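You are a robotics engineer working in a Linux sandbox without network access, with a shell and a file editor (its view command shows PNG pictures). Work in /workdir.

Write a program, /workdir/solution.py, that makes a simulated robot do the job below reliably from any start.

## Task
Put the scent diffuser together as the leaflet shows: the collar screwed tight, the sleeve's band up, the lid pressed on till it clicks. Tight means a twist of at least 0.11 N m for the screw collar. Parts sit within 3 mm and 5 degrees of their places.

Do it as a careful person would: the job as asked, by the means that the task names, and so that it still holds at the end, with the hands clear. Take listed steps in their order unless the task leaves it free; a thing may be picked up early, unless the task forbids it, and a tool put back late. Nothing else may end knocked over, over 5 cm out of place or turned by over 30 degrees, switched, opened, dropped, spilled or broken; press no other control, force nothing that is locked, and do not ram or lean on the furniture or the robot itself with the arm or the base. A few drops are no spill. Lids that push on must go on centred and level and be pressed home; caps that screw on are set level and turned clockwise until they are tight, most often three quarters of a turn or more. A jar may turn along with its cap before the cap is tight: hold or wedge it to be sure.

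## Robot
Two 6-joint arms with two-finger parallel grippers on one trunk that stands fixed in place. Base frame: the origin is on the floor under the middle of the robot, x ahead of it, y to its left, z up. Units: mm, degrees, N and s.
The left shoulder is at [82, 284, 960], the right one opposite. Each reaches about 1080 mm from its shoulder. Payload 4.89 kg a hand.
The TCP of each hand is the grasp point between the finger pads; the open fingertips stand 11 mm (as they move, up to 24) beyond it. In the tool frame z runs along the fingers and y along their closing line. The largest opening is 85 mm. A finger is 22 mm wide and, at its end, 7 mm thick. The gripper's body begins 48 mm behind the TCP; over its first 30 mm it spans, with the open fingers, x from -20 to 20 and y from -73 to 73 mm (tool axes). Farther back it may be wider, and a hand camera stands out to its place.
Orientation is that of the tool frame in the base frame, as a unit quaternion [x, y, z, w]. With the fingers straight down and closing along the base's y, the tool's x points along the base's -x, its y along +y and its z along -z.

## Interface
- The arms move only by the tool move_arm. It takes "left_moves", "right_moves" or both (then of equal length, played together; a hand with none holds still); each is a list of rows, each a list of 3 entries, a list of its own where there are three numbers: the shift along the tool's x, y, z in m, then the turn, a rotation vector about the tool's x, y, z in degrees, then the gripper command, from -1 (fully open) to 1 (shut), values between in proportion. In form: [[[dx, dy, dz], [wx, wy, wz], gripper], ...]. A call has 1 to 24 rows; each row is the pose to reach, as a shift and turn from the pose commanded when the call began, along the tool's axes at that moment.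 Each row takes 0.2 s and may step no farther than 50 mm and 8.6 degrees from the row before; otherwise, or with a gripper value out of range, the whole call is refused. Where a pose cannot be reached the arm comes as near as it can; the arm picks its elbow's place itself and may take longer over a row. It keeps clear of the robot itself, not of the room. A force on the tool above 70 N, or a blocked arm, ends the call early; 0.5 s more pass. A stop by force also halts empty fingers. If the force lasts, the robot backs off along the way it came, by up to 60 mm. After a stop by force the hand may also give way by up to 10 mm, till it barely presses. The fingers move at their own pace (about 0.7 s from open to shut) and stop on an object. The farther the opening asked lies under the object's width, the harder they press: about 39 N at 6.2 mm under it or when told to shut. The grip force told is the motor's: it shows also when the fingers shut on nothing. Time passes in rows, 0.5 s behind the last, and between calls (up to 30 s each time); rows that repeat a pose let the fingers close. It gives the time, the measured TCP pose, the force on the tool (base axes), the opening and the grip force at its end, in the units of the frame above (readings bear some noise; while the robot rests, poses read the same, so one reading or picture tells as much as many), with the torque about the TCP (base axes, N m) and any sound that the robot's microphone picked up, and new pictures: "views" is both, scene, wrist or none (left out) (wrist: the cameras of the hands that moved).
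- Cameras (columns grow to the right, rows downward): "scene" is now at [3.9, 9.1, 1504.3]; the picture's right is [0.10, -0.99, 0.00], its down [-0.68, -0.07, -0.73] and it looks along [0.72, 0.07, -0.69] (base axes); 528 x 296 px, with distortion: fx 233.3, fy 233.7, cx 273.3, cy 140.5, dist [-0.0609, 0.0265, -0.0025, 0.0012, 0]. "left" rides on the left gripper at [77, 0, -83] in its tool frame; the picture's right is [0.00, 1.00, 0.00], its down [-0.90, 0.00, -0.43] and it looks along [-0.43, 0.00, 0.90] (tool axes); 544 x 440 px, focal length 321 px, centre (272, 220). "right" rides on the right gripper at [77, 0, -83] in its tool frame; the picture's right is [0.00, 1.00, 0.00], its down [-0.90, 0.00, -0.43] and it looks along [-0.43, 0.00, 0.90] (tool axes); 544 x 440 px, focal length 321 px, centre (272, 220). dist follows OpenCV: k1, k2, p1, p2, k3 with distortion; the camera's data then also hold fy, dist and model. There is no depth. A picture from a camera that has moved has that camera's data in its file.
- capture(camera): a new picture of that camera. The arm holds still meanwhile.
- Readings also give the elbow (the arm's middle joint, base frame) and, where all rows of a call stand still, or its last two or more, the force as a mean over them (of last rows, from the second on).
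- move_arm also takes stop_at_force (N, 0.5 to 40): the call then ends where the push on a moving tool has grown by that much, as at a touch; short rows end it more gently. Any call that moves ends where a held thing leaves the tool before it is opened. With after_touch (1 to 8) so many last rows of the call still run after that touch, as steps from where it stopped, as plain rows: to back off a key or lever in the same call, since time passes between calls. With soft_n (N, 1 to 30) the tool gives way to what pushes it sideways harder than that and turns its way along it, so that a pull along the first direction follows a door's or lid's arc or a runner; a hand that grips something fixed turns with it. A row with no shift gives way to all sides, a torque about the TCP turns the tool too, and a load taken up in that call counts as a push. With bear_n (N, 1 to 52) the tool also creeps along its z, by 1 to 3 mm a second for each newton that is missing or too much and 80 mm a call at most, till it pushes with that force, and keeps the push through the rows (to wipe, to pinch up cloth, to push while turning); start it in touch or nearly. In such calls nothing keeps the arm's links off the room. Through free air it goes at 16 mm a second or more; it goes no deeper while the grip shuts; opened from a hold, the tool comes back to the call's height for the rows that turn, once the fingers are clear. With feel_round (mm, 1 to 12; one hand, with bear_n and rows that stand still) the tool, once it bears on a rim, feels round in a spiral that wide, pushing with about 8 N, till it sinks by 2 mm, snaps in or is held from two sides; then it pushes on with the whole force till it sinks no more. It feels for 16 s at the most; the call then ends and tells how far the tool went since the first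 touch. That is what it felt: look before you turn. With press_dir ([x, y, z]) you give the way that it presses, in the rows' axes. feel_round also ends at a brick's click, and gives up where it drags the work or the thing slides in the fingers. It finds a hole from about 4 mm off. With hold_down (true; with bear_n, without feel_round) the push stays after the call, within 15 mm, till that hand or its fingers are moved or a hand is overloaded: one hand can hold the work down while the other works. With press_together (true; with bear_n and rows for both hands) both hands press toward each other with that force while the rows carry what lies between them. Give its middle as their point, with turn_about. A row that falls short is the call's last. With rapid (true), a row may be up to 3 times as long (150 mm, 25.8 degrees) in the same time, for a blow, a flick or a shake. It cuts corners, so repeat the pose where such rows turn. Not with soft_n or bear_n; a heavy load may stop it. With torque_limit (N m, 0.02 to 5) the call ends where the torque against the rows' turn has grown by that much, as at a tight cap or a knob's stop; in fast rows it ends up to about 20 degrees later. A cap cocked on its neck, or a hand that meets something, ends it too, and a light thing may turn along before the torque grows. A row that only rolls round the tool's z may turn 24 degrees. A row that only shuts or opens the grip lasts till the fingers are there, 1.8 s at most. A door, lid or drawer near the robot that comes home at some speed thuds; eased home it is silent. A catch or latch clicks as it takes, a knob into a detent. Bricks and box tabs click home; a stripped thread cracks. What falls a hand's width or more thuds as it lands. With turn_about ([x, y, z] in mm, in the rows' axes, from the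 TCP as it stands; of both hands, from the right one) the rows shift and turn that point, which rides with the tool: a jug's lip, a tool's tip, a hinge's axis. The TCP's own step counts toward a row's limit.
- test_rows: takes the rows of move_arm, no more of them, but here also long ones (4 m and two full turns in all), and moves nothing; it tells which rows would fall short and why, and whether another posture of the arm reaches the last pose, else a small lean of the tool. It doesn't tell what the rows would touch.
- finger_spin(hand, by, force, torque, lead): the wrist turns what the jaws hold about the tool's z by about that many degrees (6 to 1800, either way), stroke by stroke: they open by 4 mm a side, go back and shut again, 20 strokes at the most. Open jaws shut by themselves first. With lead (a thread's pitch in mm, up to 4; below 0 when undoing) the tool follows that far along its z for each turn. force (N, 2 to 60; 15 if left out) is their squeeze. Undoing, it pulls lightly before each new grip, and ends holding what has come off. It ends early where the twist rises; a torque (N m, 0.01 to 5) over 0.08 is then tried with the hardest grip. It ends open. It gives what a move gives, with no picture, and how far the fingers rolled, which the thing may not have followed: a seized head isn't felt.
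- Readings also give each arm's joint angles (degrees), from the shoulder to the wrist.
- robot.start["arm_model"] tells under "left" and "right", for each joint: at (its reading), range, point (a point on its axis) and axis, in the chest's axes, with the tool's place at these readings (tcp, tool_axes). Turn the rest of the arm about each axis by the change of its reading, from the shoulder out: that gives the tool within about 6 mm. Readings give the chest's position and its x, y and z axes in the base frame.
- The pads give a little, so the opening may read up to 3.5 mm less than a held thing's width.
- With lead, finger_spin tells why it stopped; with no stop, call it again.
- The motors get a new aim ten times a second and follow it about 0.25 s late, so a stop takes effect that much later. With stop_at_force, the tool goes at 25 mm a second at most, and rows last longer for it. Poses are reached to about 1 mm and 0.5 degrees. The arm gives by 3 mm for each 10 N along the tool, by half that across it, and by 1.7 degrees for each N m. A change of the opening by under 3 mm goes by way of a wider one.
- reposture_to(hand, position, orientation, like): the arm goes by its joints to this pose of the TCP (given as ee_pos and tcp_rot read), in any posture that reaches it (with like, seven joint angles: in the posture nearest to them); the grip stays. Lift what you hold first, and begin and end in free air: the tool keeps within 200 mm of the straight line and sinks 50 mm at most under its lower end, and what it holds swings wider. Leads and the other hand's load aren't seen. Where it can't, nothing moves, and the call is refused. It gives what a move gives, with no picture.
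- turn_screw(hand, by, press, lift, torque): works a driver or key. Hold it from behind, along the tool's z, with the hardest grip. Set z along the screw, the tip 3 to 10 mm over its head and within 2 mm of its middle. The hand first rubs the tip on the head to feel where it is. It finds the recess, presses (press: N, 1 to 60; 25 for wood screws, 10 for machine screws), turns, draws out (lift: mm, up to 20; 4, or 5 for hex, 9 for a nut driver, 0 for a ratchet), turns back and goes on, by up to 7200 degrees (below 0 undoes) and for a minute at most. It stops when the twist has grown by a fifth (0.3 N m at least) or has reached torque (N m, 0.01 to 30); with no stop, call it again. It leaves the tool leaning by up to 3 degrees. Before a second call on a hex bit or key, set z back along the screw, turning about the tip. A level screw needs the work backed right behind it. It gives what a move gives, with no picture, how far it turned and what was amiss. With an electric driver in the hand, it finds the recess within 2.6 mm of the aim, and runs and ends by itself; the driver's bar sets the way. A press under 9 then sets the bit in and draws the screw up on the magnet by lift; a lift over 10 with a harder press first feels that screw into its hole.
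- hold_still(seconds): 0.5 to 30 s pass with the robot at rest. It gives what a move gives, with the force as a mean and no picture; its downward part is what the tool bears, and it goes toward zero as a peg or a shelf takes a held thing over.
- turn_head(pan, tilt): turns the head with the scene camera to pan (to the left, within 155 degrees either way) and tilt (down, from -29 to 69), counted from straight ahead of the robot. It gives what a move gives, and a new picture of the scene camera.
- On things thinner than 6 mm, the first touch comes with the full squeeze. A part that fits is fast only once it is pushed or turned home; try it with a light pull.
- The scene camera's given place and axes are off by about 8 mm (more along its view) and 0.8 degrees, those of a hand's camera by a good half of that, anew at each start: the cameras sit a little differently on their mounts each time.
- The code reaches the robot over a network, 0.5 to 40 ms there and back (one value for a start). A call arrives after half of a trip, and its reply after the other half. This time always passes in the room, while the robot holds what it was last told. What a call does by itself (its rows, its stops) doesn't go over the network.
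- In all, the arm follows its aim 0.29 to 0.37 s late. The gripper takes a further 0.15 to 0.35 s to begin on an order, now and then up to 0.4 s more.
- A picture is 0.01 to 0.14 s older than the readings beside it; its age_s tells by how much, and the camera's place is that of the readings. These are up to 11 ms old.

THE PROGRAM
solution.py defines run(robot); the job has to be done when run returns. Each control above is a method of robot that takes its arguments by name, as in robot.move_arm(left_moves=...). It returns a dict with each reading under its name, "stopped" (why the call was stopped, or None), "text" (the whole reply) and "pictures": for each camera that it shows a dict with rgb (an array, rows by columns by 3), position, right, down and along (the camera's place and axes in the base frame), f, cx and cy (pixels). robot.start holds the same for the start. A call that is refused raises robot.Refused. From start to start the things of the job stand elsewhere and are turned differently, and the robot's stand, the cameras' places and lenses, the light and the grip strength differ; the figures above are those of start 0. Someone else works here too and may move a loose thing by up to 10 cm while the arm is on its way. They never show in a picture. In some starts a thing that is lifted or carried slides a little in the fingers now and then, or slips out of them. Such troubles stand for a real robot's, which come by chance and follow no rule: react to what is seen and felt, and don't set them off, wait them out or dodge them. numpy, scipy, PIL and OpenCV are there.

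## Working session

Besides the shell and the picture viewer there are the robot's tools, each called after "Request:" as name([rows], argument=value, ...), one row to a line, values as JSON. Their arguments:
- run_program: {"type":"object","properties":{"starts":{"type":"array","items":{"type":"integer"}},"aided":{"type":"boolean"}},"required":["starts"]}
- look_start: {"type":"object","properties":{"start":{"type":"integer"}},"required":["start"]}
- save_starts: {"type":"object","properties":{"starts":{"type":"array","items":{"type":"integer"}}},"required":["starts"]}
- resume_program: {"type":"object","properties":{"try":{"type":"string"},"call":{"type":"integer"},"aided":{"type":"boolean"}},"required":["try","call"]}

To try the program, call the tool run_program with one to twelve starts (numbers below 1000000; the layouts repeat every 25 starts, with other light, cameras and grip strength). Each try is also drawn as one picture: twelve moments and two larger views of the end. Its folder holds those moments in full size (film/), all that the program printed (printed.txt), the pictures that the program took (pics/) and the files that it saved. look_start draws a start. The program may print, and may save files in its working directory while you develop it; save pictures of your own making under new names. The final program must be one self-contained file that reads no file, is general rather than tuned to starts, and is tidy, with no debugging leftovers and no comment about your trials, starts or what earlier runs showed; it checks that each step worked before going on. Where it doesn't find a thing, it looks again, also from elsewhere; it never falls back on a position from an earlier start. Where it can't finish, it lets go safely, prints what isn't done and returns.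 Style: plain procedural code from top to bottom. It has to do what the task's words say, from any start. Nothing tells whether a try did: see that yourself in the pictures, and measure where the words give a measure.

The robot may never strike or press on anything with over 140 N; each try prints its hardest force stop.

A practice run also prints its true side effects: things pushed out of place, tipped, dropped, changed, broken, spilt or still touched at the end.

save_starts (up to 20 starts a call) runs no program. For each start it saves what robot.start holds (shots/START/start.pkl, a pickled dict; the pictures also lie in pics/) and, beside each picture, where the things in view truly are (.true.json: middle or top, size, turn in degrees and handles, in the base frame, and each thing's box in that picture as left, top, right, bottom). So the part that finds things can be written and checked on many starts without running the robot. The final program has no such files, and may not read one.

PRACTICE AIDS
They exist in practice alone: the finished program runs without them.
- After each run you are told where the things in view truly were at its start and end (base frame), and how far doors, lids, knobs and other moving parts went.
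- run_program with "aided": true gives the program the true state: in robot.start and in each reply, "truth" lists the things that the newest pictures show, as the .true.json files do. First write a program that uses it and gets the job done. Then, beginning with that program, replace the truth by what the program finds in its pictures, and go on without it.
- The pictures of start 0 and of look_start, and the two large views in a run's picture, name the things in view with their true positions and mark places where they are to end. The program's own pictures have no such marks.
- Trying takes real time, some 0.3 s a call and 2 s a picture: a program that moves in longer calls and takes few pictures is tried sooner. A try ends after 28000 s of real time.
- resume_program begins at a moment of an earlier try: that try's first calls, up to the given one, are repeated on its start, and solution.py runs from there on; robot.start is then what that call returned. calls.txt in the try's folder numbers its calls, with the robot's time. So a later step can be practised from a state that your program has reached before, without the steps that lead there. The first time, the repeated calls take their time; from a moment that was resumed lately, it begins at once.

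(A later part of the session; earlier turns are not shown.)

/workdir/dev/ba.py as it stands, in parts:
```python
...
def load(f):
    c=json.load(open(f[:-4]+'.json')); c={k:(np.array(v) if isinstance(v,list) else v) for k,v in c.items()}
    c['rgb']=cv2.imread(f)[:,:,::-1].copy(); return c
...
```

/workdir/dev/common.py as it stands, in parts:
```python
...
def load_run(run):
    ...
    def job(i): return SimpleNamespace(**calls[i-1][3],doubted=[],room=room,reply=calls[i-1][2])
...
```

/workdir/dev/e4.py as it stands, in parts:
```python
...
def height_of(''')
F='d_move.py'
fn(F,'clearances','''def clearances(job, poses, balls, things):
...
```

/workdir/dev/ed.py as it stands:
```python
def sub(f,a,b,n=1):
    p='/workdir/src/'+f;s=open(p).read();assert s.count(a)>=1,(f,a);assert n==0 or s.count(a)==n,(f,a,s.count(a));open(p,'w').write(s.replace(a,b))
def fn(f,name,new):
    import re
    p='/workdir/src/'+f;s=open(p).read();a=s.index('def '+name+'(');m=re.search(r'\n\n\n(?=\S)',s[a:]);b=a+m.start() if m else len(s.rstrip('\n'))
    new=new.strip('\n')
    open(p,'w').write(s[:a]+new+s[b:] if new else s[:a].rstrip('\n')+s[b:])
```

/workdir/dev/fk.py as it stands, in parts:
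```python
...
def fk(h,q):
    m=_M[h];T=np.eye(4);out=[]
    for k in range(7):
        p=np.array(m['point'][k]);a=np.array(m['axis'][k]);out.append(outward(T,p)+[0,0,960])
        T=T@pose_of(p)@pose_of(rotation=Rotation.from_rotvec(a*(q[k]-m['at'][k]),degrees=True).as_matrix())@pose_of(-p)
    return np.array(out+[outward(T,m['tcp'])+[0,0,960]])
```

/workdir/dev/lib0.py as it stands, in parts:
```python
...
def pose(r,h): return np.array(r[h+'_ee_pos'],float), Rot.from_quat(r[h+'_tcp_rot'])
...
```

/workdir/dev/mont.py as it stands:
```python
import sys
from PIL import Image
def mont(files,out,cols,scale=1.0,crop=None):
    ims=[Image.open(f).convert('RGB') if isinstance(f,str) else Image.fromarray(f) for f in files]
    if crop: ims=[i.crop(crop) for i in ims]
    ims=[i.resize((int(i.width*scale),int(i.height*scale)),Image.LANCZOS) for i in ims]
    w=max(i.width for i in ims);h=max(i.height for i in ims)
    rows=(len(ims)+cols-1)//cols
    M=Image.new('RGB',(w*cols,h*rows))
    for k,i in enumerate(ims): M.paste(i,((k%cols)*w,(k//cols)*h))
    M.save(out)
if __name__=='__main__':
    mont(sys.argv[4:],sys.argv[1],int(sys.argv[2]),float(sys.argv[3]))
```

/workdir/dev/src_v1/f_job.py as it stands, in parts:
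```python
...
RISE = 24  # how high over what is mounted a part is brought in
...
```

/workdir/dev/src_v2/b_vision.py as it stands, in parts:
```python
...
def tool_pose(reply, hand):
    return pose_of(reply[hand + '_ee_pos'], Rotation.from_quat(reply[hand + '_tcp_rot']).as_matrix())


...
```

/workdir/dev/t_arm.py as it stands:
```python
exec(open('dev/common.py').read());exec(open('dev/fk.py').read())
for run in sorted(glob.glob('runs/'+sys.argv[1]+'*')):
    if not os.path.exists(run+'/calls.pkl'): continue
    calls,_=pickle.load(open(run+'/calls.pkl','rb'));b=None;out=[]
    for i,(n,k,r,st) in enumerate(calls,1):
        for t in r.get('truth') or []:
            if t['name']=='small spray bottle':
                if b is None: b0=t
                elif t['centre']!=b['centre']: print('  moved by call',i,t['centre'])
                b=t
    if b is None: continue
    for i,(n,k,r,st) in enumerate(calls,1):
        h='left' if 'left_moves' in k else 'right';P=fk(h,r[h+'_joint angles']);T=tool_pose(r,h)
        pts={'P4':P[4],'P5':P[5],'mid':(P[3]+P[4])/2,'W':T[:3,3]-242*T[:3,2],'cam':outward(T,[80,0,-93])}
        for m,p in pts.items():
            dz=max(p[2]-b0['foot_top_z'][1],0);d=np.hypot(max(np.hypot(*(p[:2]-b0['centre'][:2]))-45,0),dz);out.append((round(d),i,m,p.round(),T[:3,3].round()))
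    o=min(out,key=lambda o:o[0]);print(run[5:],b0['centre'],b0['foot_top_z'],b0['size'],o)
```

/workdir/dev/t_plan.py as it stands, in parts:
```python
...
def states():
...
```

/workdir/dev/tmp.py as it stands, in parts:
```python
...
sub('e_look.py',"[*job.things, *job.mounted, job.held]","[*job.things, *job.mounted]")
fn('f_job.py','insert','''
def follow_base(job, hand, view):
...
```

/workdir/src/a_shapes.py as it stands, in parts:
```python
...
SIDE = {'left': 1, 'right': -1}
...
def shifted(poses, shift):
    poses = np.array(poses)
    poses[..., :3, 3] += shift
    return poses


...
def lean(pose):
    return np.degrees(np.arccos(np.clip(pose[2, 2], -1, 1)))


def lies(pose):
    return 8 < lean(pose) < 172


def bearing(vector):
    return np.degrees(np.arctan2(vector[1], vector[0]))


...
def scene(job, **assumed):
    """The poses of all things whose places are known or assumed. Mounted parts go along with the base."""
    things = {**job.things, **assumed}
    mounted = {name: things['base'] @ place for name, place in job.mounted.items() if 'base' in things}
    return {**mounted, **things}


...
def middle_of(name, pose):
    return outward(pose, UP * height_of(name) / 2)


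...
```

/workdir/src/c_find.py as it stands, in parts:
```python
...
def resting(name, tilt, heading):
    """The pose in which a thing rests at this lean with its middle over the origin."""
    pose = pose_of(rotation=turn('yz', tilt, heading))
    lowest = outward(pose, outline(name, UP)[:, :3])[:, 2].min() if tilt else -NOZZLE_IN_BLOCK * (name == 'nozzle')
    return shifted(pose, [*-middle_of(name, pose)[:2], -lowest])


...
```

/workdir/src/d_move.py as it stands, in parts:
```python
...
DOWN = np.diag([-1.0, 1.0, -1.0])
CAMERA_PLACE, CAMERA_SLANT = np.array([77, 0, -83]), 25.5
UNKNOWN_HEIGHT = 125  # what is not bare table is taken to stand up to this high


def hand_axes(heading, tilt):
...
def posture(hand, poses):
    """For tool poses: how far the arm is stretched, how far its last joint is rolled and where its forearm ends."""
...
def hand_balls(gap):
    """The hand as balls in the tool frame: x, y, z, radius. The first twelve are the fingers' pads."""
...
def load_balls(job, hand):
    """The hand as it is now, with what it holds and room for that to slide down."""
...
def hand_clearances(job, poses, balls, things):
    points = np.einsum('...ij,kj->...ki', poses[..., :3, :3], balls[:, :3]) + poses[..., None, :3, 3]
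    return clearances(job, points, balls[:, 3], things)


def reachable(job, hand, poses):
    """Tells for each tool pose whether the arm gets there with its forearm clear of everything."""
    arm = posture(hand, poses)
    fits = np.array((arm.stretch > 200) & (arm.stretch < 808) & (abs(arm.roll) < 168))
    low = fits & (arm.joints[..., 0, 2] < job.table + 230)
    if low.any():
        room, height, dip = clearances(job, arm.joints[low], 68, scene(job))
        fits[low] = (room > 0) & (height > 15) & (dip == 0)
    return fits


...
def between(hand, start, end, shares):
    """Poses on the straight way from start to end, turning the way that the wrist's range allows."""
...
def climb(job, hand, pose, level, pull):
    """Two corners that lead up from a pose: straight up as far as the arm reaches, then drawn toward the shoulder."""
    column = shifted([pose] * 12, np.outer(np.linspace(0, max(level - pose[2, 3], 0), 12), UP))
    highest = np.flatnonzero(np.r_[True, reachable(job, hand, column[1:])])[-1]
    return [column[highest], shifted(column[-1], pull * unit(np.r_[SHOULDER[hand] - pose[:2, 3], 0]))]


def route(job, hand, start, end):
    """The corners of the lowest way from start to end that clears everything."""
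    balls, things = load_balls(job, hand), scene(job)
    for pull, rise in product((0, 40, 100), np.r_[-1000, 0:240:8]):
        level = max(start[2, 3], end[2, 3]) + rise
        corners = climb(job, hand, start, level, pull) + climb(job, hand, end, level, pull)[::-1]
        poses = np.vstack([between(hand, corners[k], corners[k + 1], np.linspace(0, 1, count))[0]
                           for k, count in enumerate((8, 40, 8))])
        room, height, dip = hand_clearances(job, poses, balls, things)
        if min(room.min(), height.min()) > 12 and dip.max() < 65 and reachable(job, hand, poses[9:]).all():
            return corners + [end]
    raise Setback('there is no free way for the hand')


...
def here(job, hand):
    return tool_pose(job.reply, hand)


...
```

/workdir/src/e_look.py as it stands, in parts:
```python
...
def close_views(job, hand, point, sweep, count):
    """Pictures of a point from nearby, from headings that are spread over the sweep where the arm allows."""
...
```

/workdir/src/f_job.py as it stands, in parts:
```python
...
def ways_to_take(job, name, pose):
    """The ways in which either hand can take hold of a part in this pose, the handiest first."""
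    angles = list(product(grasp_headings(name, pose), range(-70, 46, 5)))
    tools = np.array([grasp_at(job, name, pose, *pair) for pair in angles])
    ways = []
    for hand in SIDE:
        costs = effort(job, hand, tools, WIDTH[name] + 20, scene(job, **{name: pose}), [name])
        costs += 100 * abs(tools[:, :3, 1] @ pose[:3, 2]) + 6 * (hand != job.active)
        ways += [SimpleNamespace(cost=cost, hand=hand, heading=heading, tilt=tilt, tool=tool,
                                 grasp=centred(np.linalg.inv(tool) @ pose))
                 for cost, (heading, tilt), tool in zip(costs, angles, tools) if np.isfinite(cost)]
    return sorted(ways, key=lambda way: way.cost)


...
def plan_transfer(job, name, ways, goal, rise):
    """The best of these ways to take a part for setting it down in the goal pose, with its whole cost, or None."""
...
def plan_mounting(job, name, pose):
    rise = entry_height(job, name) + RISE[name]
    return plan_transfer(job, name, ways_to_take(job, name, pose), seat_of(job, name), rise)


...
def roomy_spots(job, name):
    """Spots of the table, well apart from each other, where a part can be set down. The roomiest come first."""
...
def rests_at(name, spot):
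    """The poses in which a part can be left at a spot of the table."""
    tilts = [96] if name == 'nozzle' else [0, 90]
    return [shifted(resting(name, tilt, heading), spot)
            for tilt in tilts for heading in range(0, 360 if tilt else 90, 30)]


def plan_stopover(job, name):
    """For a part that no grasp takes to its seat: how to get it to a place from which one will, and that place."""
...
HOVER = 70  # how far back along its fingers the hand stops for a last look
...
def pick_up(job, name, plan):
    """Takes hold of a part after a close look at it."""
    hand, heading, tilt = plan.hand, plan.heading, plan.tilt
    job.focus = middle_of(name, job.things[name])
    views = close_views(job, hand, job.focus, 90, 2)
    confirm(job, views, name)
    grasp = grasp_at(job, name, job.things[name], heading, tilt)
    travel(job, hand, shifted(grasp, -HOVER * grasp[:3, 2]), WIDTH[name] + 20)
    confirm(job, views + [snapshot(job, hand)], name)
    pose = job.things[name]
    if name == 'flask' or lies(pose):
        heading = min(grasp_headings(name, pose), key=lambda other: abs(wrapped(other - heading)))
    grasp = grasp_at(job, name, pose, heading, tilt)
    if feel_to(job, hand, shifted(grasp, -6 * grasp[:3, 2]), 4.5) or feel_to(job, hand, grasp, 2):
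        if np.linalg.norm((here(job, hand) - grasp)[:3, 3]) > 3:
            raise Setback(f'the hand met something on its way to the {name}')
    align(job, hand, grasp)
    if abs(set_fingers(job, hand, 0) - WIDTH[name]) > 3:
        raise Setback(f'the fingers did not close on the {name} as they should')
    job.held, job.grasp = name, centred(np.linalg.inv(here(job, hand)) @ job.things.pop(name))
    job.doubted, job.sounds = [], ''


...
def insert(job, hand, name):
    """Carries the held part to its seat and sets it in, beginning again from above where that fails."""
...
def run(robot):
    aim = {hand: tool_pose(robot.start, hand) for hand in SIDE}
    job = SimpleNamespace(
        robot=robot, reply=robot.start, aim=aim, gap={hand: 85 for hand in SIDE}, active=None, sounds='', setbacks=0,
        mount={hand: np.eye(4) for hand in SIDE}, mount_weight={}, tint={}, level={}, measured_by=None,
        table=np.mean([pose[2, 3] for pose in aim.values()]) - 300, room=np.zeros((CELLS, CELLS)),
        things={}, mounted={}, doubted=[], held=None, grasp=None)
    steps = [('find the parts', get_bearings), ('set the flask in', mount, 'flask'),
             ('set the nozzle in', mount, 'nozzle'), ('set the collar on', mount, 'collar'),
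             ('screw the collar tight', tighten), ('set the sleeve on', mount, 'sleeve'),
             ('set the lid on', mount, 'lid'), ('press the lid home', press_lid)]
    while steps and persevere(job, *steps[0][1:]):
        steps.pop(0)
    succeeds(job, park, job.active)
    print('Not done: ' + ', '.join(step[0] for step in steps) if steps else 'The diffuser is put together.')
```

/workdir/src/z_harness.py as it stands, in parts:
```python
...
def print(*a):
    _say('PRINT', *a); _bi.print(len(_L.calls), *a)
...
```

View /workdir/start0/pics/000_scene.png

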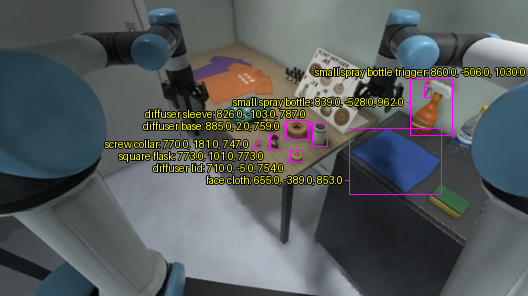

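```bash
cd /workdir && python3 dev/t_arm.py 02 2>&1 | cut -c1-230; ls runs | tr '\n' ' '; cat dev/fk.py; cat dev/t_plan.py
```

```text
023_start40 [768.0, -598.0, 962.0] [850.0, 1075.0] [99.0, 52.0, 225.0] (258, 212, 'mid', array([ 635., -326., 1092.]), array([ 906., -157.,  813.]))
023_start41 [733.0, -634.0, 962.0] [850.0, 1075.0] [99.0, 52.0, 225.0] (262, 208, 'P4', array([ 604., -356., 1058.]), array([ 689., -218.,  816.]))
023_start42 [768.0, -598.0, 962.0] [850.0, 1075.0] [99.0, 52.0, 225.0] (266, 222, 'mid', array([ 637., -317., 1098.]), array([952., -77., 870.]))
023_start43 [839.0, -528.0, 962.0] [850.0, 1075.0] [99.0, 52.0, 225.0] (183, 231, 'P4', array([ 817., -304., 1107.]), array([ 896., -164.,  864.]))
023_start44 [768.0, -598.0, 962.0] [850.0, 1075.0] [99.0, 52.0, 225.0] (190, 380, 'cam', array([ 775., -395., 1181.]), array([ 802., -320., 1088.]))
023_start45 [874.0, -634.0, 962.0] [850.0, 1075.0] [99.0, 52.0, 225.0] (236, 208, 'P4', array([ 730., -392., 1045.]), array([ 844., -251.,  812.]))
023_start46 [1216.0, -430.0, 962.0] [850.0, 1075.0] [99.0, 52.0, 225.0] (374, 114, 'P4', array([ 836., -256., 1105.]), array([ 909., -112.,  863.]))
023_start47 [803.0, -634.0, 962.0] [850.0, 1075.0] [99.0, 52.0, 225.0] (226, 253, 'P4', array([ 669., -399., 1080.]), array([ 767., -268.,  838.]))
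023_start48 [733.0, -704.0, 962.0] [850.0, 1075.0] [99.0, 52.0, 225.0] (273, 201, 'P4', array([ 688., -389., 1060.]), array([ 784., -258.,  818.]))
023_start49 [733.0, -634.0, 962.0] [850.0, 1075.0] [99.0, 52.0, 225.0] (234, 20, 'cam', array([ 650., -396., 1183.]), array([ 676., -320., 1089.]))
023_start50 [839.0, -528.0, 962.0] [850.0, 1075.0] [99.0, 52.0, 225.0] (318, 32, 'P4', array([ 779., -172., 1108.]), array([832., -19., 865.]))
024_start51 [1216.0, -430.0, 962.0] [850.0, 1075.0] [99.0, 52.0, 225.0] (330, 320, 'W', array([ 932., -190., 1118.]), array([ 932., -189.,  876.]))
024_start52 [803.0, -563.0, 962.0] [850.0, 1075.0] [99.0, 52.0, 225.0] (207, 473, 'cam', array([ 732., -353., 1184.]), array([ 760., -278., 1091.]))
024_start53 [839.0, -528.0, 962.0] [850.0, 1075.0] [99.0, 52.0, 225.0] (206, 369, 'cam', array([ 838., -307., 1182.]), array([ 864., -232., 1089.]))
024_start55 [803.0, -634.0, 962.0] [850.0, 1075.0] [99.0, 52.0, 225.0] (206, 201, 'P4', array([ 785., -386., 1108.]), array([ 879., -255.,  866.]))
024_start56 [839.0, -528.0, 962.0] [850.0, 1075.0] [99.0, 52.0, 225.0] (323, 167, 'P4', array([ 750., -174., 1115.]), array([802., -21., 872.]))
025_start57 [803.0, -563.0, 962.0] [850.0, 1075.0] [99.0, 52.0, 225.0] (236, 471, 'P4', array([ 815., -282., 1081.]), array([761., -73., 835.]))
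025_start58 [768.0, -598.0, 962.0] [850.0, 1075.0] [99.0, 52.0, 225.0] (217, 367, 'P4', array([ 695., -351., 1117.]), array([ 782., -214.,  876.]))
  moved by call 325 [806.0, -572.0, 964.0]
  moved by call 326 [810.0, -571.0, 964.0]
  moved by call 327 [819.0, -570.0, 964.0]
  moved by call 369 [814.0, -562.0, 962.0]
026_start57 [803.0, -563.0, 962.0] [850.0, 1075.0] [99.0, 52.0, 225.0] (33, 327, 'P4', array([ 822., -488., 1072.]), array([ 845., -152.,  916.]))
026_start58 [768.0, -598.0, 962.0] [850.0, 1075.0] [99.0, 52.0, 225.0] (214, 236, 'P4', array([ 699., -348., 1060.]), array([ 786., -212.,  818.]))
002_start1 004_start1 005_start12 006_start12 007_start12 008_start12 009_start12 010_start12 011_start0 011_start14 011_start18 011_start23 012_start4 013_start2 014_start0 014_start2 014_start6 015_start26 015_start27 015_start28 015_start29 015_start30 015_start32 015_start33 015_start34 016_start29 016_start32 016_start35 016_start36 017_start35 018_start29 018_start35 018_start36 018_start37 018_start38 018_start39 019_start38 020_start36 021_start38 022_start38 023_start29 023_start40 023_start41 023_start42 023_start43 023_start44 023_start45 023_start46 023_start47 023_start48 023_start49 023_start50 024_start51 024_start52 024_start53 024_start54 024_start55 024_start56 025_start57 025_start58 026_start57 026_start58 _M=pickle.load(open('/workdir/shots/0/start.pkl','rb'))['arm_model']
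def fk(h,q):
    m=_M[h];T=np.eye(4);out=[]
    for k in range(7):
        p=np.array(m['point'][k]);a=np.array(m['axis'][k]);out.append(outward(T,p)+[0,0,960])
        T=T@pose_of(p)@pose_of(rotation=Rotation.from_rotvec(a*(q[k]-m['at'][k]),degrees=True).as_matrix())@pose_of(-p)
    return np.array(out+[outward(T,m['tcp'])+[0,0,960]])
exec(open('dev/common.py').read())
def states():
    seen=set()
    for run in sorted(glob.glob('runs/0[1-9][0-9]_start*'),reverse=True):
        S=int(run.split('start')[1])%25
        if S in seen or not os.path.exists(run+'/calls.pkl') or run[5:8] in ('017','019','020','021','022'): continue
        try: calls,room=pickle.load(open(run+'/calls.pkl','rb'))
        except Exception: continue
        st=[c for c in calls if c[3] and len(c[3].get('level',()))==2 and len(c[3]['things'])==7]
        if not st: continue
        seen.add(S);c=st[0]
        yield S,SimpleNamespace(**c[3],room=room,doubted=[],reply=c[2],setbacks=0)
if __name__=='__main__' and sys.argv[1]=='normal':
  for S,job in sorted(states(),key=lambda x:x[0]):
    out=[]
    for n in ORDER:
        p=plan_mounting(job,n,job.things[n]);out.append('%s:%s'%(n[:2],p and '%s %3.0f t%d'%(p.hand[0],p.cost,p.tilt)))
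        job.things.pop(n);job.mounted[n]=pose_of(UP*HOME[n])
        if n=='collar': s=plan_strokes(job,scene(job)['collar']);out.append('%s t%d s%d'%(s[0][0],s[1],s[3]))
    print(S,' | '.join(out))
if __name__=='__main__' and sys.argv[1]=='lying':
  import collections
  g=np.random.default_rng(int(sys.argv[2]));C=collections.Counter();tm=0
  for S,job in sorted(states(),key=lambda x:x[0]):
    for n in ('sleeve','collar'):
        if lean(job.things[n])>90: job.things[n]=flipped(n,job.things[n])
    for n in ORDER:
        home=job.things.pop(n)
        for tilt in [t for t in LEANS[n] if t]:
            for _ in range(100):
                a=g.uniform(0,6.28);p=shifted(resting(n,tilt,g.uniform(0,360)),[*(home[:2,3]+g.uniform(0,90)*np.array([np.cos(a),np.sin(a)])),job.table])
                pts=outward(p,outline(n,UP)[:,:3])
                if room_around(job,n,pts).min()>0.1: break
            job.things[n]=p;chain=''
            for _ in range(4):
                t0=time.time()
                pl=plan_mounting(job,n,job.things[n])
                if pl: chain+='M';break
                so=plan_stopover(job,n);tm=max(tm,time.time()-t0)
                if not so: chain+='D';break
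                chain+='s';job.things[n]=so[1]
            C[n,tilt,chain]+=1
            if chain[-1]!='M': print(S,n,tilt,chain,middle_of(n,p).round(),'room %.0f'%room_around(job,n,pts).min(),flush=True)
            job.things.pop(n)
        job.mounted[n]=pose_of(UP*HOME[n])
  for k in sorted(C): print(k,C[k])
  print(tm)
if __name__=='__main__' and sys.argv[1]=='nozzle':
  import collections
  g=np.random.default_rng(int(sys.argv[2]));C=collections.Counter();n='nozzle';ims=[]
  for S,job in sorted(states(),key=lambda x:x[0]):
    for m in ('sleeve','collar'):
        if lean(job.things[m])>90: job.things[m]=flipped(m,job.things[m])
    job.things.pop('flask');job.mounted['flask']=pose_of(UP*10);home=job.things.pop(n)
    for rep in range(3):
        for _ in range(100):
            a=g.uniform(0,6.28);p=shifted(resting(n,96,g.uniform(0,360)),[*(home[:2,3]+g.uniform(30,110)*np.array([np.cos(a),np.sin(a)])),job.table])
            pts=outward(p,outline(n,UP)[:,:3])
            if room_around(job,n,pts).min()>0.1: break
        ways=ways_to_take(job,n,p);job.things[n]=p
        ok=bool(plan_mounting(job,n,p) or plan_stopover(job,n))
        sv=job.things;job.things={n:p,'base':shifted(sv['base'],[-2000,0,0])};free=len(ways_to_take(job,n,p));job.things=sv
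        C[ok,len(ways)>0,free>0]+=1
        if not ok: print(S,middle_of(n,p).round(),'hd %.0f'%bearing(p[:,2]),'block',(job.things['block'][:2,3]-middle_of(n,p)[:2]).round(),'room %.0f'%room_around(job,n,pts).min(),len(ways),free,flush=True)
        job.things.pop(n)
  print(C)
```

```bash
cd /workdir && grep -n -B8 -A6 "no free way" runs/026_start58/log.txt | cut -c1-200; cat dev/common.py; cat > /tmp/a.py <<'E'
exec(open('dev/common.py').read());exec(open('dev/fk.py').read())
calls,room=pickle.load(open('runs/026_start57/calls.pkl','rb'))
for i in range(322,329):
    n,k,r,st=calls[i-1];h='right';P=fk(h,r[h+'_joint angles']);T=tool_pose(r,h)
    print(i,T[:3,3].round(),T[:3,2].round(2),'P4',P[4].round(),'P5',P[5].round(),'\n   ',posture(h,T).joints.round().tolist())
E
python3 /tmp/a.py
```

```text
49-137   290 plan_strokes ('right', 0, np.int64(100), np.int64(180)) 
50-191   416    call right [713.2, -106.9, 835.4] F [-0.8, -0.5, 0.0] T [-0.02, 0.03, -0.15] gap 28.0  the torque grew by the amount as {'bear_n': 8}
51-199   426    call right [713.1, -106.8, 835.1] F [1.2, 0.3, 1.5] T [-0.03, -0.06, -0.01] gap 28.1  the torque grew by the amount as {'bear_n': 8}
52-199   426 turn_collar True 0.2 grip 35.1 
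53-205   438 measure base [ 0.5  0.7 -0.7] lean 0.0/0 yaw -0.0 0.76 
54-205   438 check_seat collar off [0.57 0.1  0.25] truth [0.1 0.8 0.3] lean 0.2/0 
55-205   438 LAY sleeve 181 left -55 [795.03  35.88 767.  ] -149.99999999999997
56-211   454 measure sleeve [-0.4  0.5  1.1] lean 0.0/0 0.86 
57:211   454 PRINT Setback: there is no free way for the hand
58-223   475 search sleeve [-0.3  0.8  0.9] lean 0.0/0 0.88 (2s)
59-223   475 plan_mounting sleeve ('right', 34, 0, 0) 
60-228   492 measure base [ 0.6  1.1 -0.7] lean 0.0/0 yaw 1.1 0.77 
61-233   501 measure sleeve [1.  0.6 0.2] lean 0.0/0 0.80 
62-235   505 measure sleeve [1.  0.6 0.2] lean 0.0/0 0.79 
63-242   517 pick_up sleeve [1.  0.2 0.2] lean 0.1/0 gap 55.9 
import sys,pickle,glob,time;sys.path.insert(0,'/workdir/dev')
for f in sorted(glob.glob('/workdir/src/[a-y]_*.py')): exec(compile(open(f).read(),f,'exec'))
from mont import mont
from PIL import Image
np.set_printoptions(precision=2,suppress=True,linewidth=170)
TN={'diffuser base':'base','square flask':'flask','mist nozzle':'nozzle','drying block':'block','screw collar':'collar','diffuser sleeve':'sleeve','diffuser lid':'lid'}
def truth_of(r,T=None):
    T={} if T is None else T
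    for t in r.get('truth',[]):
        if t['name'] in TN: T[TN[t['name']]]=pose_of([*t['centre'][:2],t['foot_top_z'][0]],turn('z',t['yaw']))
    return T
def survey(S):
    st,vs=pickle.load(open(f'/workdir/runs/011_start{S}/views.pkl','rb'));T=truth_of(st);V=[]
    for h,r,c in vs: truth_of(c,T);V.append(make_view({**r,'pictures':c['pictures']},h))
    job=SimpleNamespace(mount={h:np.eye(4) for h in SIDE},mount_weight={})
    return job,V,T
def vec(P): return np.r_[P[:3,3],Rotation.from_matrix(P[:3,:3]).as_rotvec(degrees=True)]
def overlay(job,view,things,name=None,Z=4,half=50,mask=False):
    im=(255*(view.rgb/255)**.65).astype(np.uint8)
    if mask: im=(im*(.6+.4*clear_of_fingers(job,view)[...,None])).astype(np.uint8)
    im=Image.fromarray(im)
    if name: o=(project(job,view,middle_of(name,things[name]))-half).astype(int);im=im.crop((*o,*(o+2*half)))
    else: o=np.zeros(2)
    im=np.array(im.resize((int(im.width*Z),int(im.height*Z)),Image.BICUBIC))
    for n in ([name] if name else things):
        P,N=visible_edges(job,view,n,things[n])
        for u in project(job,view,P):
            q=((u-o+.5)*Z-.5).round().astype(int)
            if 0<=q[0]<im.shape[1]-1 and 0<=q[1]<im.shape[0]-1: im[q[1]:q[1]+1+(Z>2),q[0]:q[0]+1+(Z>2)]=(0,255,0)
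    return im[::-1,::-1].copy()
CAM=pose_of([77,0,-83],turn('yz',25.45,0).T@np.array([[0,-1,0],[1,0,0],[0,0,1.]]))
def fileview(f,gap=85):
    import json
    c=json.load(open(f[:-4]+'.json'));c['rgb']=np.array(Image.open(f).convert('RGB'));h='left' if 'left' in f else 'right'
    T=pose_of(c['position'],np.array([c['right'],c['down'],c['along']]).T)@np.linalg.inv(CAM)
    return make_view({'pictures':{h:c},h+'_ee_pos':T[:3,3],h+'_tcp_rot':Rotation.from_matrix(T[:3,:3]).as_quat(),h+'_finger_gap':gap},h)
import json,os
def load_run(run):
    run=glob.glob(f'/workdir/runs/{run}*')[0];calls,room=pickle.load(open(run+'/calls.pkl','rb'));idx={}
    for f in glob.glob(run+'/pics/*.json'):
        if 'true' not in f: idx.setdefault(tuple(json.load(open(f))['position']),[]).append(f[:-5]+'.png')
    views={};used={}
    for i,(n,k,r,st) in enumerate(calls,1):
        for h,p in r['pictures'].items():
            if h in SIDE and idx:
                key=tuple(np.round(p['position'],1).tolist());fs=sorted(idx[key],key=lambda f:int(os.path.basename(f).split('_')[0]));u=used[key]=used.get(key,-1)+1
                views[i]=(fs[min(u,len(fs)-1)],h)
    def view(i):
        f,h=views[i];r=calls[i-1][2];return make_view({**r,'pictures':{h:{**r['pictures'][h],'rgb':np.array(Image.open(f).convert('RGB'))}}},h)
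    def job(i): return SimpleNamespace(**calls[i-1][3],doubted=[],room=room,reply=calls[i-1][2])
    return SimpleNamespace(calls=calls,views=views,view=view,job=job,dir=run)
def tr_of(r,name):
    for t in r.get('truth') or []:
        if TN.get(t['name'])==name: return t
def held_log(R):
    for i,(n,k,r,st) in enumerate(R.calls,1):
        if st and st['held'] and n=='move_arm':
            h='left' if 'left_moves' in k else 'right';t=tr_of(r,st['held']);T=tool_pose(r,h)
            yield i,h,st['held'],r,t,(inward(T,t['centre'])-middle_of(st['held'],st['grasp']) if t else None)
322 [866. -83. 840.] [-0.25  0.9  -0.36] P4 [ 845. -427.  986.] P5 [ 847. -300.  986.] 
    [[846.0, -299.0, 986.0], [845.0, -363.0, 986.0], [844.0, -426.0, 986.0]]
323 [866. -83. 840.] [-0.25  0.9  -0.36] P4 [ 844. -427.  986.] P5 [ 846. -300.  986.] 
    [[846.0, -300.0, 985.0], [845.0, -364.0, 985.0], [844.0, -427.0, 985.0]]
324 [867. -83. 841.] [-0.26  0.9  -0.36] P4 [ 848. -425.  987.] P5 [ 850. -298.  987.] 
    [[850.0, -299.0, 988.0], [849.0, -363.0, 988.0], [848.0, -426.0, 988.0]]
325 [ 884. -145.  865.] [-0.26  0.9  -0.36] P4 [ 863. -482. 1020.] P5 [ 873. -355. 1020.] 
    [[873.0, -356.0, 1020.0], [867.0, -420.0, 1020.0], [862.0, -483.0, 1020.0]]
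326 [ 885. -146.  879.] [-0.26  0.9  -0.36] P4 [ 863. -483. 1034.] P5 [ 874. -357. 1034.] 
    [[874.0, -357.0, 1034.0], [868.0, -421.0, 1034.0], [863.0, -484.0, 1034.0]]
327 [ 845. -152.  916.] [-0.26  0.9  -0.36] P4 [ 822. -488. 1072.] P5 [ 835. -361. 1072.] 
    [[835.0, -362.0, 1071.0], [828.0, -426.0, 1071.0], [822.0, -488.0, 1071.0]]
328 [805. -76. 916.] [-0. -0. -1.] P4 [ 744. -224. 1157.] P5 [ 710. -102. 1157.] 
    [[709.0, -102.0, 1158.0], [727.0, -163.0, 1158.0], [743.0, -224.0, 1158.0]]
```

```bash
cd /workdir && (python3 dev/t_plan.py normal > /tmp/n_before.txt 2>&1 &) ; timeout 560 python3 dev/t_plan.py lying 0 > /tmp/l_before.txt 2>&1; cat /tmp/l_before.txt | cut -c1-150; cat /tmp/n_before.txt | cut -c1-150
```

```text
2 flask 90 D [ 756. -105.  756.] room 7
3 nozzle 96 D [943. -72. 748.] room 3
4 nozzle 96 D [1007.   -3.  751.] room 18
5 nozzle 96 D [977. -55. 750.] room 3
6 nozzle 96 D [1046.   63.  749.] room 9
8 nozzle 96 D [923. -88. 748.] room 15
12 nozzle 96 D [822. -55. 749.] room 7
15 flask 90 D [973.  38. 756.] room 4
16 nozzle 96 D [899.   4. 749.] room 1
17 nozzle 96 D [917.  38. 750.] room 12
17 collar 90 D [793. 125. 754.] room 5
17 sleeve 90 D [998.  13. 768.] room 16
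17 lid 90 D [788.  16. 768.] room 8
18 nozzle 96 D [1048.   42.  749.] room 1
('collar', 90, 'D') 1
('collar', 90, 'M') 19
('collar', 90, 'sM') 4
('collar', 180, 'sM') 24
('flask', 90, 'D') 2
('flask', 90, 'M') 7
('flask', 90, 'sM') 15
('lid', 90, 'D') 1
('lid', 90, 'M') 22
('lid', 90, 'sM') 1
('lid', 155, 'sM') 24
('lid', 180, 'sM') 24
('nozzle', 96, 'D') 9
('nozzle', 96, 'M') 5
('nozzle', 96, 'sM') 10
('sleeve', 90, 'D') 1
('sleeve', 90, 'M') 20
('sleeve', 90, 'sM') 3
('sleeve', 180, 'sM') 24
6.801113843917847
0 fl:l  39 t5 | no:l  52 t10 | co:l  52 t10 | l t8 s110 | sl:r  55 t10 | li:l  29 t10
1 fl:r  33 t0 | no:l  50 t10 | co:r  24 t0 | r t0 s180 | sl:r  83 t10 | li:r  21 t0
2 fl:r  32 t0 | no:r  65 t15 | co:l  34 t0 | l t0 s180 | sl:r  34 t0 | li:l   5 t0
3 fl:l  42 t5 | no:l  69 t20 | co:l  34 t0 | l t0 s180 | sl:l  28 t0 | li:r  53 t20
4 fl:l  27 t0 | no:l  75 t20 | co:l  16 t0 | l t0 s180 | sl:r  34 t0 | li:l   1 t0
5 fl:r  50 t0 | no:r  55 t10 | co:r  94 t10 | r t0 s180 | sl:r  39 t0 | li:r  13 t0
6 fl:l  65 t0 | no:l  83 t25 | co:l  30 t0 | l t0 s180 | sl:l  68 t20 | li:l  14 t0
7 fl:r  34 t0 | no:l  60 t10 | co:r  44 t10 | r t0 s180 | sl:r  37 t0 | li:r   8 t0
8 fl:l  23 t0 | no:r  65 t15 | co:r  46 t0 | l t0 s180 | sl:r  34 t0 | li:l  13 t0
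10 fl:l  41 t0 | no:r  38 t0 | co:r  33 t0 | l t0 s180 | sl:r  34 t0 | li:l  11 t5
11 fl:l  30 t0 | no:r  57 t10 | co:l  31 t0 | l t0 s180 | sl:r  34 t0 | li:r  14 t0
12 fl:l  28 t0 | no:l  42 t5 | co:l  28 t0 | l t0 s180 | sl:r  35 t0 | li:l  24 t0
13 fl:l  30 t0 | no:r  37 t0 | co:l  17 t0 | l t0 s180 | sl:r  35 t0 | li:l  12 t0
14 fl:r  33 t0 | no:l  42 t5 | co:r  37 t0 | r t0 s180 | sl:r  73 t20 | li:r  26 t0
15 fl:r  89 t25 | no:l  35 t0 | co:l  22 t0 | l t0 s180 | sl:r  45 t5 | li:l   3 t0
16 fl:r  35 t0 | no:r  37 t0 | co:r  37 t0 | r t0 s180 | sl:r  34 t0 | li:r  18 t0
17 fl:r  34 t0 | no:l  45 t5 | co:l  29 t5 | l t0 s180 | sl:r  82 t25 | li:l   1 t0
18 fl:l  27 t0 | no:l  98 t30 | co:r  34 t5 | l t0 s180 | sl:None | li:l  27 t5
19 fl:r  39 t0 | no:r  44 t5 | co:r  30 t0 | l t0 s180 | sl:l  28 t0 | li:r  19 t0
20 fl:r  42 t0 | no:r  46 t5 | co:r  68 t20 | r t0 s180 | sl:r  49 t5 | li:r  30 t5
21 fl:l  23 t0 | no:l  39 t5 | co:None | l t0 s180 | sl:r  40 t0 | li:l   5 t0
22 fl:r  35 t0 | no:r  67 t15 | co:l  40 t0 | l t0 s180 | sl:l  27 t0 | li:r  27 t0
23 fl:r  34 t0 | no:r  36 t0 | co:l  18 t0 | l t0 s180 | sl:r  34 t0 | li:l  11 t0
24 fl:l  39 t0 | no:r  49 t5 | co:r  24 t0 | l t0 s180 | sl:l  33 t0 | li:l  14 t0
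```

```bash
cd /workdir && cp -r src dev/src_v3 && python3 - <<'E'
import sys;sys.path.insert(0,'/workdir/dev')
from ed import *
sub('d_move.py',"UNKNOWN_HEIGHT = 125  # what is not bare table is taken to stand up to this high\n","UNKNOWN_HEIGHT = 125  # what is not bare table is taken to stand up to this high\nLANE = 410  # farther to the side than this, where the hands' cameras do not look, the forearm stays high\n")
sub('d_move.py',"""    fits = np.array((arm.stretch > 200) & (arm.stretch < 808) & (abs(arm.roll) < 168))
""","""    outside = ((abs(arm.joints[..., 1]) > LANE) & (arm.joints[..., 2] < job.table + 420)).any(-1)
    fits = np.array((arm.stretch > 200) & (arm.stretch < 808) & (abs(arm.roll) < 168) & ~outside)
""")
E
(python3 dev/t_plan.py normal > /tmp/n_after.txt 2>&1 &) ; timeout 560 python3 dev/t_plan.py lying 0 > /tmp/l_after.txt 2>&1; diff /tmp/l_before.txt /tmp/l_after.txt; diff /tmp/n_before.txt /tmp/n_after.txt
cat > /tmp/a.py <<'E'
exec(open('dev/common.py').read())
R=load_run('026_start58');job=R.job(211);job.setbacks=0;job.aim={'left':here(job,'left')}
h='left';pose=job.things['sleeve']
print(middle_of('sleeve',pose),job.things['base'][:3,3],here(job,h)[:3,3])
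for w in ways_to_take(job,'sleeve',pose):
    if w.hand==h and w.tilt==-55:
        end=shifted(w.tool,-HOVER*w.tool[:3,2])
        try: route(job,h,here(job,h),end);ok=True
        except Setback: ok=False
        print(round(w.cost),round(w.heading),ok,end[:3,3].round(),hand_clearances(job,end,hand_balls(85),scene(job)),posture(h,end).roll.round(),posture(h,end).stretch.round())
E
python3 /tmp/a.py
```

```text
14a15,16
> 20 flask 90 ssss [775.  72. 754.] room 11
> 21 collar 180 D [ 923. -125.  747.] room 83
16,18c18,22
< ('collar', 90, 'M') 19
< ('collar', 90, 'sM') 4
< ('collar', 180, 'sM') 24
---
> ('collar', 90, 'M') 18
> ('collar', 90, 'sM') 5
> ('collar', 180, 'D') 1
> ('collar', 180, 'sM') 22
> ('collar', 180, 'ssM') 1
20c24
< ('flask', 90, 'M') 7
---
> ('flask', 90, 'M') 6
21a26
> ('flask', 90, 'ssss') 1
23,24c28,29
< ('lid', 90, 'M') 22
< ('lid', 90, 'sM') 1
---
> ('lid', 90, 'M') 21
> ('lid', 90, 'sM') 2
28,29c33,34
< ('nozzle', 96, 'M') 5
< ('nozzle', 96, 'sM') 10
---
> ('nozzle', 96, 'M') 4
> ('nozzle', 96, 'sM') 11
31,32c36,37
< ('sleeve', 90, 'M') 20
< ('sleeve', 90, 'sM') 3
---
> ('sleeve', 90, 'M') 16
> ('sleeve', 90, 'sM') 7
34c39
< 6.801113843917847
---
> 10.415205717086792
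[ 784.94 -211.29  788.2 ] [ 713.54 -107.27  739.54] [ 775.2 -176.7  869.2]
92 75 False [ 802. -146.  853.] (np.float64(25.058045416203548), np.float64(100.05845580542177), np.float64(0.0)) 93.0 768.0
```

```bash
cd /workdir && cat > /tmp/a.py <<'E'
exec(open('dev/common.py').read())
R=load_run('026_start58');job=R.job(211);job.setbacks=0;job.aim={'left':here(job,'left')}
h=hand='left';pose=job.things['sleeve']
w=[w for w in ways_to_take(job,'sleeve',pose) if w.hand==h and w.tilt==-55][0]
end=shifted(w.tool,-HOVER*w.tool[:3,2]);start=here(job,h)
print(Rotation.from_matrix(start[:3,:3]@DOWN).as_euler('ZYX',degrees=True),Rotation.from_matrix(end[:3,:3]@DOWN).as_euler('ZYX',degrees=True),posture(h,start))
balls, things = load_balls(job, hand), scene(job)
for pull, rise in product((0, 40, 100,200), np.r_[-1000, 0:240:60]):
        level = max(start[2, 3], end[2, 3]) + rise
        corners = climb(job, hand, start, level, pull) + climb(job, hand, end, level, pull)[::-1]
        poses = np.vstack([between(hand, corners[k], corners[k + 1], np.linspace(0, 1, count))[0]
                           for k, count in enumerate((8, 40, 8))])
        room, height, dip = hand_clearances(job, poses, balls, things)
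        a=posture(h,poses)
        print(pull,rise,room.min().round(),height.min().round(),dip.max().round(),''.join('.X'[not x] for x in reachable(job, hand, poses)),a.stretch.max().round(),abs(a.roll).max().round())
E
python3 /tmp/a.py
```

```text
[-74.53 -20.08   0.23] [75. 55. -0.] namespace(stretch=np.float64(764.6397760807145), roll=np.float64(-44.85788130590803), joints=array([[ 666.37,  -51.63, 1071.87],
       [ 696.25,    4.97, 1071.87],
       [ 725.66,   60.69, 1071.87]]))
0 -1000 9.0 100.0 0.0 ................XXXXXXXXXXXXXXXXXXXXXXXXXXXXX........... 906.0 93.0
0 0 20.0 116.0 0.0 ................XXXXXXXXXXXXXXXXXXXXXXXXXXXXX........... 908.0 93.0
0 60 72.0 176.0 0.0 ..............XXXXXXXXXXXXXXXXXXXXXXXXXXXXXXX........... 921.0 93.0
0 120 132.0 236.0 0.0 ............XXXXXXXXXXXXXXXXXXXXXXXXXXXXXXXXXX.......... 937.0 93.0
0 180 177.0 281.0 0.0 ....XXXXXXXXXXXXXXXXXXXXXXXXXXXXXXXXXXXXXXXXXXX......... 957.0 93.0
40 -1000 0.0 100.0 0.0 ....................XXXXXXXXXXXXXXXXXXXXXX.............. 867.0 93.0
40 0 12.0 116.0 0.0 ....................XXXXXXXXXXXXXXXXXXXXXX.............. 869.0 93.0
40 60 72.0 176.0 0.0 ...................XXXXXXXXXXXXXXXXXXXXXXXX............. 882.0 93.0
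40 120 132.0 236.0 0.0 .................XXXXXXXXXXXXXXXXXXXXXXXXXXX............ 899.0 93.0
40 180 177.0 281.0 0.0 ..............XXXXXXXXXXXXXXXXXXXXXXXXXXXXXXX........... 919.0 93.0
100 -1000 -4.0 100.0 0.0 ........................................................ 807.0 93.0
100 0 12.0 116.0 0.0 ..............................XXX....................... 809.0 93.0
100 60 72.0 176.0 0.0 ..........................XXXXXXXXXXX................... 823.0 93.0
100 120 132.0 236.0 0.0 .......................XXXXXXXXXXXXXXXX................. 842.0 93.0
100 180 177.0 281.0 0.0 ....................XXXXXXXXXXXXXXXXXXXXX............... 864.0 93.0
200 -1000 -4.0 100.0 6.0 ........................................................ 768.0 93.0
200 0 12.0 116.0 4.0 ........................................................ 769.0 93.0
200 60 72.0 176.0 0.0 ........................................................ 776.0 93.0
200 120 131.0 236.0 0.0 ........................................................ 791.0 93.0
200 180 177.0 281.0 0.0 ........................................................ 805.0 93.0
```

```bash
cd /workdir && python3 - <<'E'
import sys;sys.path.insert(0,'/workdir/dev')
from ed import *
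sub('d_move.py',"product((0, 40, 100), np.r_[-1000, 0:240:8])","product((0, 40, 100, 200), np.r_[-1000, 0:240:8])")
E
cat > /tmp/a.py <<'E'
__name__='x'
exec(open('dev/t_plan.py').read())
S=dict(states())
job=S[20];n='flask'
print({k:middle_of(k,p).round().tolist() for k,p in job.things.items()}, bearing(job.things['base'][:,0]))
job.things.pop(n)
for hd in range(0,360,30):
    job.things[n]=shifted(resting(n,90,hd),[775,72,job.table]);chain=[]
    for _ in range(4):
        pl=plan_mounting(job,n,job.things[n])
        if pl: chain.append('M');break
        so=plan_stopover(job,n)
        if not so: chain.append('D');break
        chain.append((middle_of(n,so[1]).round().tolist(),round(lean(so[1])),round(bearing(so[1][:,2]))));job.things[n]=so[1]
    print(hd,chain)
print(roomy_spots(job,n))
E
python3 /tmp/a.py
```

```text
{'base': [912.0, -132.0, 757.0], 'block': [843.0, -23.0, 764.0], 'sleeve': [845.0, -249.0, 788.0], 'flask': [808.0, 47.0, 771.0], 'collar': [881.0, 112.0, 748.0], 'lid': [711.0, -41.0, 754.0], 'nozzle': [843.0, -23.0, 782.0]} -22.647428772861193
0 [([801.0, 63.0, 754.0], 90, 30), ([801.0, 63.0, 754.0], 90, 30), ([801.0, 63.0, 754.0], 90, 30), ([801.0, 63.0, 754.0], 90, 30)]
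30 [([777.0, -141.0, 754.0], 90, -30), ([777.0, -141.0, 754.0], 90, -30), ([777.0, -141.0, 754.0], 90, -30), ([777.0, -141.0, 754.0], 90, -30)]
60 [([777.0, -141.0, 771.0], 0, 0), 'M']
90 [([801.0, 63.0, 771.0], 0, 0), 'M']
120 [([777.0, -141.0, 771.0], 0, 0), 'M']
150 [([777.0, -141.0, 754.0], 90, 120), ([777.0, -141.0, 754.0], 90, 120), ([777.0, -141.0, 754.0], 90, 120), ([777.0, -141.0, 754.0], 90, 120)]
180 [([801.0, 63.0, 754.0], 90, -150), ([801.0, 63.0, 754.0], 90, -150), ([801.0, 63.0, 754.0], 90, -150), ([801.0, 63.0, 754.0], 90, -150)]
210 [([777.0, -141.0, 754.0], 90, 120), ([777.0, -141.0, 754.0], 90, 120), ([777.0, -141.0, 754.0], 90, 120), ([777.0, -141.0, 754.0], 90, 120)]
240 [([777.0, -141.0, 771.0], 0, 0), 'M']
270 [([801.0, 63.0, 771.0], 0, 0), 'M']
300 [([801.0, 63.0, 754.0], 90, -90), ([801.0, 63.0, 754.0], 90, -90), ([801.0, 63.0, 754.0], 90, -90), ([801.0, 63.0, 754.0], 90, -90)]
330 [([777.0, -141.0, 754.0], 90, -30), ([777.0, -141.0, 754.0], 90, -30), ([777.0, -141.0, 754.0], 90, -30), ([777.0, -141.0, 754.0], 90, -30)]
[array([1052.65,  -56.85,  738.15]), array([956.65,   3.15, 738.15]), array([ 776.65, -140.85,  738.15]), array([800.65,  63.15, 738.15]), array([1004.65,  -32.85,  738.15]), array([944.65,  51.15, 738.15])]
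```

```bash
cd /workdir && python3 - <<'E'
import sys;sys.path.insert(0,'/workdir/dev')
from ed import *
fn('f_job.py','plan_stopover','''def onward_cost(job, name, rest, spot):
    """How awkward it is to get a part from its rest at a spot to its seat, if need be by standing it up first."""
    plan = plan_mounting(job, name, rest)
    if plan:
        return plan.cost
    plan = plan_transfer(job, name, ways_to_take(job, name, rest), rests_at(name, spot)[0], RISE[name])
    return 400 + plan.cost if plan and lies(rest) else 1000


def plan_stopover(job, name):
    """For a part that no grasp takes to its seat: how to get it to a place from which one will, and that place."""
    ways, options = ways_to_take(job, name, job.things[name]), []
    for spot in roomy_spots(job, name):
        for rest in rests_at(name, spot):
            plan = plan_transfer(job, name, ways, rest, RISE[name])
            if plan:
                options.append((plan.cost + onward_cost(job, name, rest, spot), plan, rest))
        if any(cost < 350 for cost, _, _ in options):
            break
    return min(options, key=lambda option: option[0])[1:] if options else None
''')
sub('f_job.py',"""        costs += 100 * abs(tools[:, :3, 1] @ pose[:3, 2]) + 6 * (hand != job.active)
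""","""        costs += 100 * abs(tools[:, :3, 1] @ pose[:3, 2]) + 6 * (hand != job.active)
        for missed in job.missed[hand]:
            costs += 25 * (abs(tools - missed)[:, :3] < [0.35, 0.35, 0.35, 15]).all((1, 2))
""")
sub('f_job.py','''    """The ways in which either hand can take hold of a part in this pose, the handiest first."""''','''    """The ways in which either hand can take hold of a part in this pose, the handiest first.

    Ways that resemble one that has just failed count as less handy."""''')
sub('f_job.py',"""    job.focus = middle_of(name, job.things[name])
    views = close_views(job, hand, job.focus, 90, 2)
""","""    job.focus = middle_of(name, job.things[name])
    job.missed[hand].append(plan.tool)
    views = close_views(job, hand, job.focus, 90, 2)
""")
sub('f_job.py',"    job.doubted, job.sounds = [], ''\n","    job.doubted, job.missed, job.sounds = [], {hand: [] for hand in SIDE}, ''\n")
sub('f_job.py',"things={}, mounted={}, doubted=[], held=None, grasp=None)","things={}, mounted={}, doubted=[], missed={hand: [] for hand in SIDE}, held=None, grasp=None)")
E
sed -i 's/doubted=\[\],/doubted=[],missed={h:[] for h in SIDE},/' dev/common.py dev/t_plan.py
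python3 /tmp/a.py; timeout 500 python3 dev/t_plan.py lying 1
```

```text
{'base': [912.0, -132.0, 757.0], 'block': [843.0, -23.0, 764.0], 'sleeve': [845.0, -249.0, 788.0], 'flask': [808.0, 47.0, 771.0], 'collar': [881.0, 112.0, 748.0], 'lid': [711.0, -41.0, 754.0], 'nozzle': [843.0, -23.0, 782.0]} -22.647428772861193
0 [([801.0, 63.0, 754.0], 90, 30), ([801.0, 63.0, 754.0], 90, 30), ([801.0, 63.0, 754.0], 90, 30), ([801.0, 63.0, 754.0], 90, 30)]
30 [([777.0, -141.0, 754.0], 90, -30), ([777.0, -141.0, 754.0], 90, -30), ([777.0, -141.0, 754.0], 90, -30), ([777.0, -141.0, 754.0], 90, -30)]
60 [([777.0, -141.0, 771.0], 0, 0), 'M']
90 [([801.0, 63.0, 771.0], 0, 0), 'M']
120 [([777.0, -141.0, 771.0], 0, 0), 'M']
150 [([777.0, -141.0, 754.0], 90, 120), ([777.0, -141.0, 754.0], 90, 120), ([777.0, -141.0, 754.0], 90, 120), ([777.0, -141.0, 754.0], 90, 120)]
180 [([801.0, 63.0, 754.0], 90, -150), ([801.0, 63.0, 754.0], 90, -150), ([801.0, 63.0, 754.0], 90, -150), ([801.0, 63.0, 754.0], 90, -150)]
210 [([777.0, -141.0, 754.0], 90, 120), ([777.0, -141.0, 754.0], 90, 120), ([777.0, -141.0, 754.0], 90, 120), ([777.0, -141.0, 754.0], 90, 120)]
240 [([777.0, -141.0, 771.0], 0, 0), 'M']
270 [([801.0, 63.0, 771.0], 0, 0), 'M']
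300 [([801.0, 63.0, 754.0], 90, -90), ([801.0, 63.0, 754.0], 90, -90), ([801.0, 63.0, 754.0], 90, -90), ([801.0, 63.0, 754.0], 90, -90)]
330 [([777.0, -141.0, 754.0], 90, -30), ([777.0, -141.0, 754.0], 90, -30), ([777.0, -141.0, 754.0], 90, -30), ([777.0, -141.0, 754.0], 90, -30)]
[array([1052.65,  -56.85,  738.15]), array([956.65,   3.15, 738.15]), array([ 776.65, -140.85,  738.15]), array([800.65,  63.15, 738.15]), array([1004.65,  -32.85,  738.15]), array([944.65,  51.15, 738.15])]
3 nozzle 96 D [1016.   11.  748.] room 32
3 lid 155 D [958. -87. 755.] room 32
6 nozzle 96 D [937.  71. 749.] room 9
10 nozzle 96 D [803. -65. 750.] room 9
12 nozzle 96 D [917.  22. 749.] room 6
15 nozzle 96 D [921.   3. 749.] room 2
18 nozzle 96 D [1032.  -35.  749.] room 16
18 collar 180 D [ 902. -135.  747.] room 65
18 collar 90 D [ 948. -162.  753.] room 17
20 collar 180 D [901.  85. 746.] room 60
21 collar 180 D [ 897. -148.  747.] room 60
22 nozzle 96 D [1041. -105.  750.] room 19
24 nozzle 96 D [923. -52. 749.] room 2
('collar', 90, 'D') 1
('collar', 90, 'M') 17
('collar', 90, 'sM') 6
('collar', 180, 'D') 3
('collar', 180, 'sM') 21
('flask', 90, 'M') 7
('flask', 90, 'sM') 17
('lid', 90, 'M') 19
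('lid', 90, 'sM') 5
('lid', 155, 'D') 1
('lid', 155, 'sM') 23
('lid', 180, 'sM') 24
('nozzle', 96, 'D') 8
('nozzle', 96, 'M') 4
('nozzle', 96, 'sM') 12
('sleeve', 90, 'M') 19
('sleeve', 90, 'sM') 5
('sleeve', 180, 'sM') 23
('sleeve', 180, 'ssM') 1
5.866615056991577
```

```bash
cd /workdir && cat > /tmp/b.py <<'E'
__name__='x'
exec(open('dev/t_plan.py').read())
S=dict(states())
job=S[20];n='flask'
job.things[n]=shifted(resting(n,90,30),[800.65,63.15,job.table])
ways=ways_to_take(job,n,job.things[n])
for spot in roomy_spots(job,n)[2:4]:
  for rest in rests_at(n,spot):
    p=plan_transfer(job,n,ways,rest,24)
    print(spot.round(),round(lean(rest)),round(bearing(rest[:,2 if lies(rest) else 0])),p and (round(p.cost),p.hand,p.tilt),round(onward_cost(job,n,rest,spot)))
E
python3 /tmp/b.py
```

```text
[ 777. -141.  738.] 0 0 None 37
[ 777. -141.  738.] 0 30 None 40
[ 777. -141.  738.] 0 60 None 42
[ 777. -141.  738.] 90 0 (71, 'right', 0) 1000
[ 777. -141.  738.] 90 30 (71, 'right', 0) 1000
[ 777. -141.  738.] 90 60 (74, 'left', -10) 1000
[ 777. -141.  738.] 90 90 (68, 'left', -10) 1000
[ 777. -141.  738.] 90 120 (71, 'left', 10) 1000
[ 777. -141.  738.] 90 150 (92, 'left', 10) 1000
[ 777. -141.  738.] 90 180 (86, 'left', 0) 1000
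[ 777. -141.  738.] 90 -150 (74, 'left', -10) 1000
[ 777. -141.  738.] 90 -120 (79, 'right', 0) 1000
[ 777. -141.  738.] 90 -90 (74, 'right', 0) 1000
[ 777. -141.  738.] 90 -60 (82, 'left', 10) 1000
[ 777. -141.  738.] 90 -30 (64, 'right', 0) 1000
[801.  63. 738.] 0 0 None 37
[801.  63. 738.] 0 30 None 46
[801.  63. 738.] 0 60 None 41
[801.  63. 738.] 90 0 (79, 'left', 0) 1000
[801.  63. 738.] 90 30 (58, 'left', -10) 1000
[801.  63. 738.] 90 60 (82, 'left', -10) 1000
[801.  63. 738.] 90 90 (68, 'right', 0) 1000
[801.  63. 738.] 90 120 (72, 'right', 0) 1000
[801.  63. 738.] 90 150 (77, 'right', 0) 1000
[801.  63. 738.] 90 180 (93, 'right', 0) 1000
[801.  63. 738.] 90 -150 (100, 'left', -10) 1000
[801.  63. 738.] 90 -120 (94, 'left', -10) 1000
[801.  63. 738.] 90 -90 (69, 'left', -10) 1000
[801.  63. 738.] 90 -60 (75, 'left', -10) 1000
[801.  63. 738.] 90 -30 (81, 'left', 0) 1000
```

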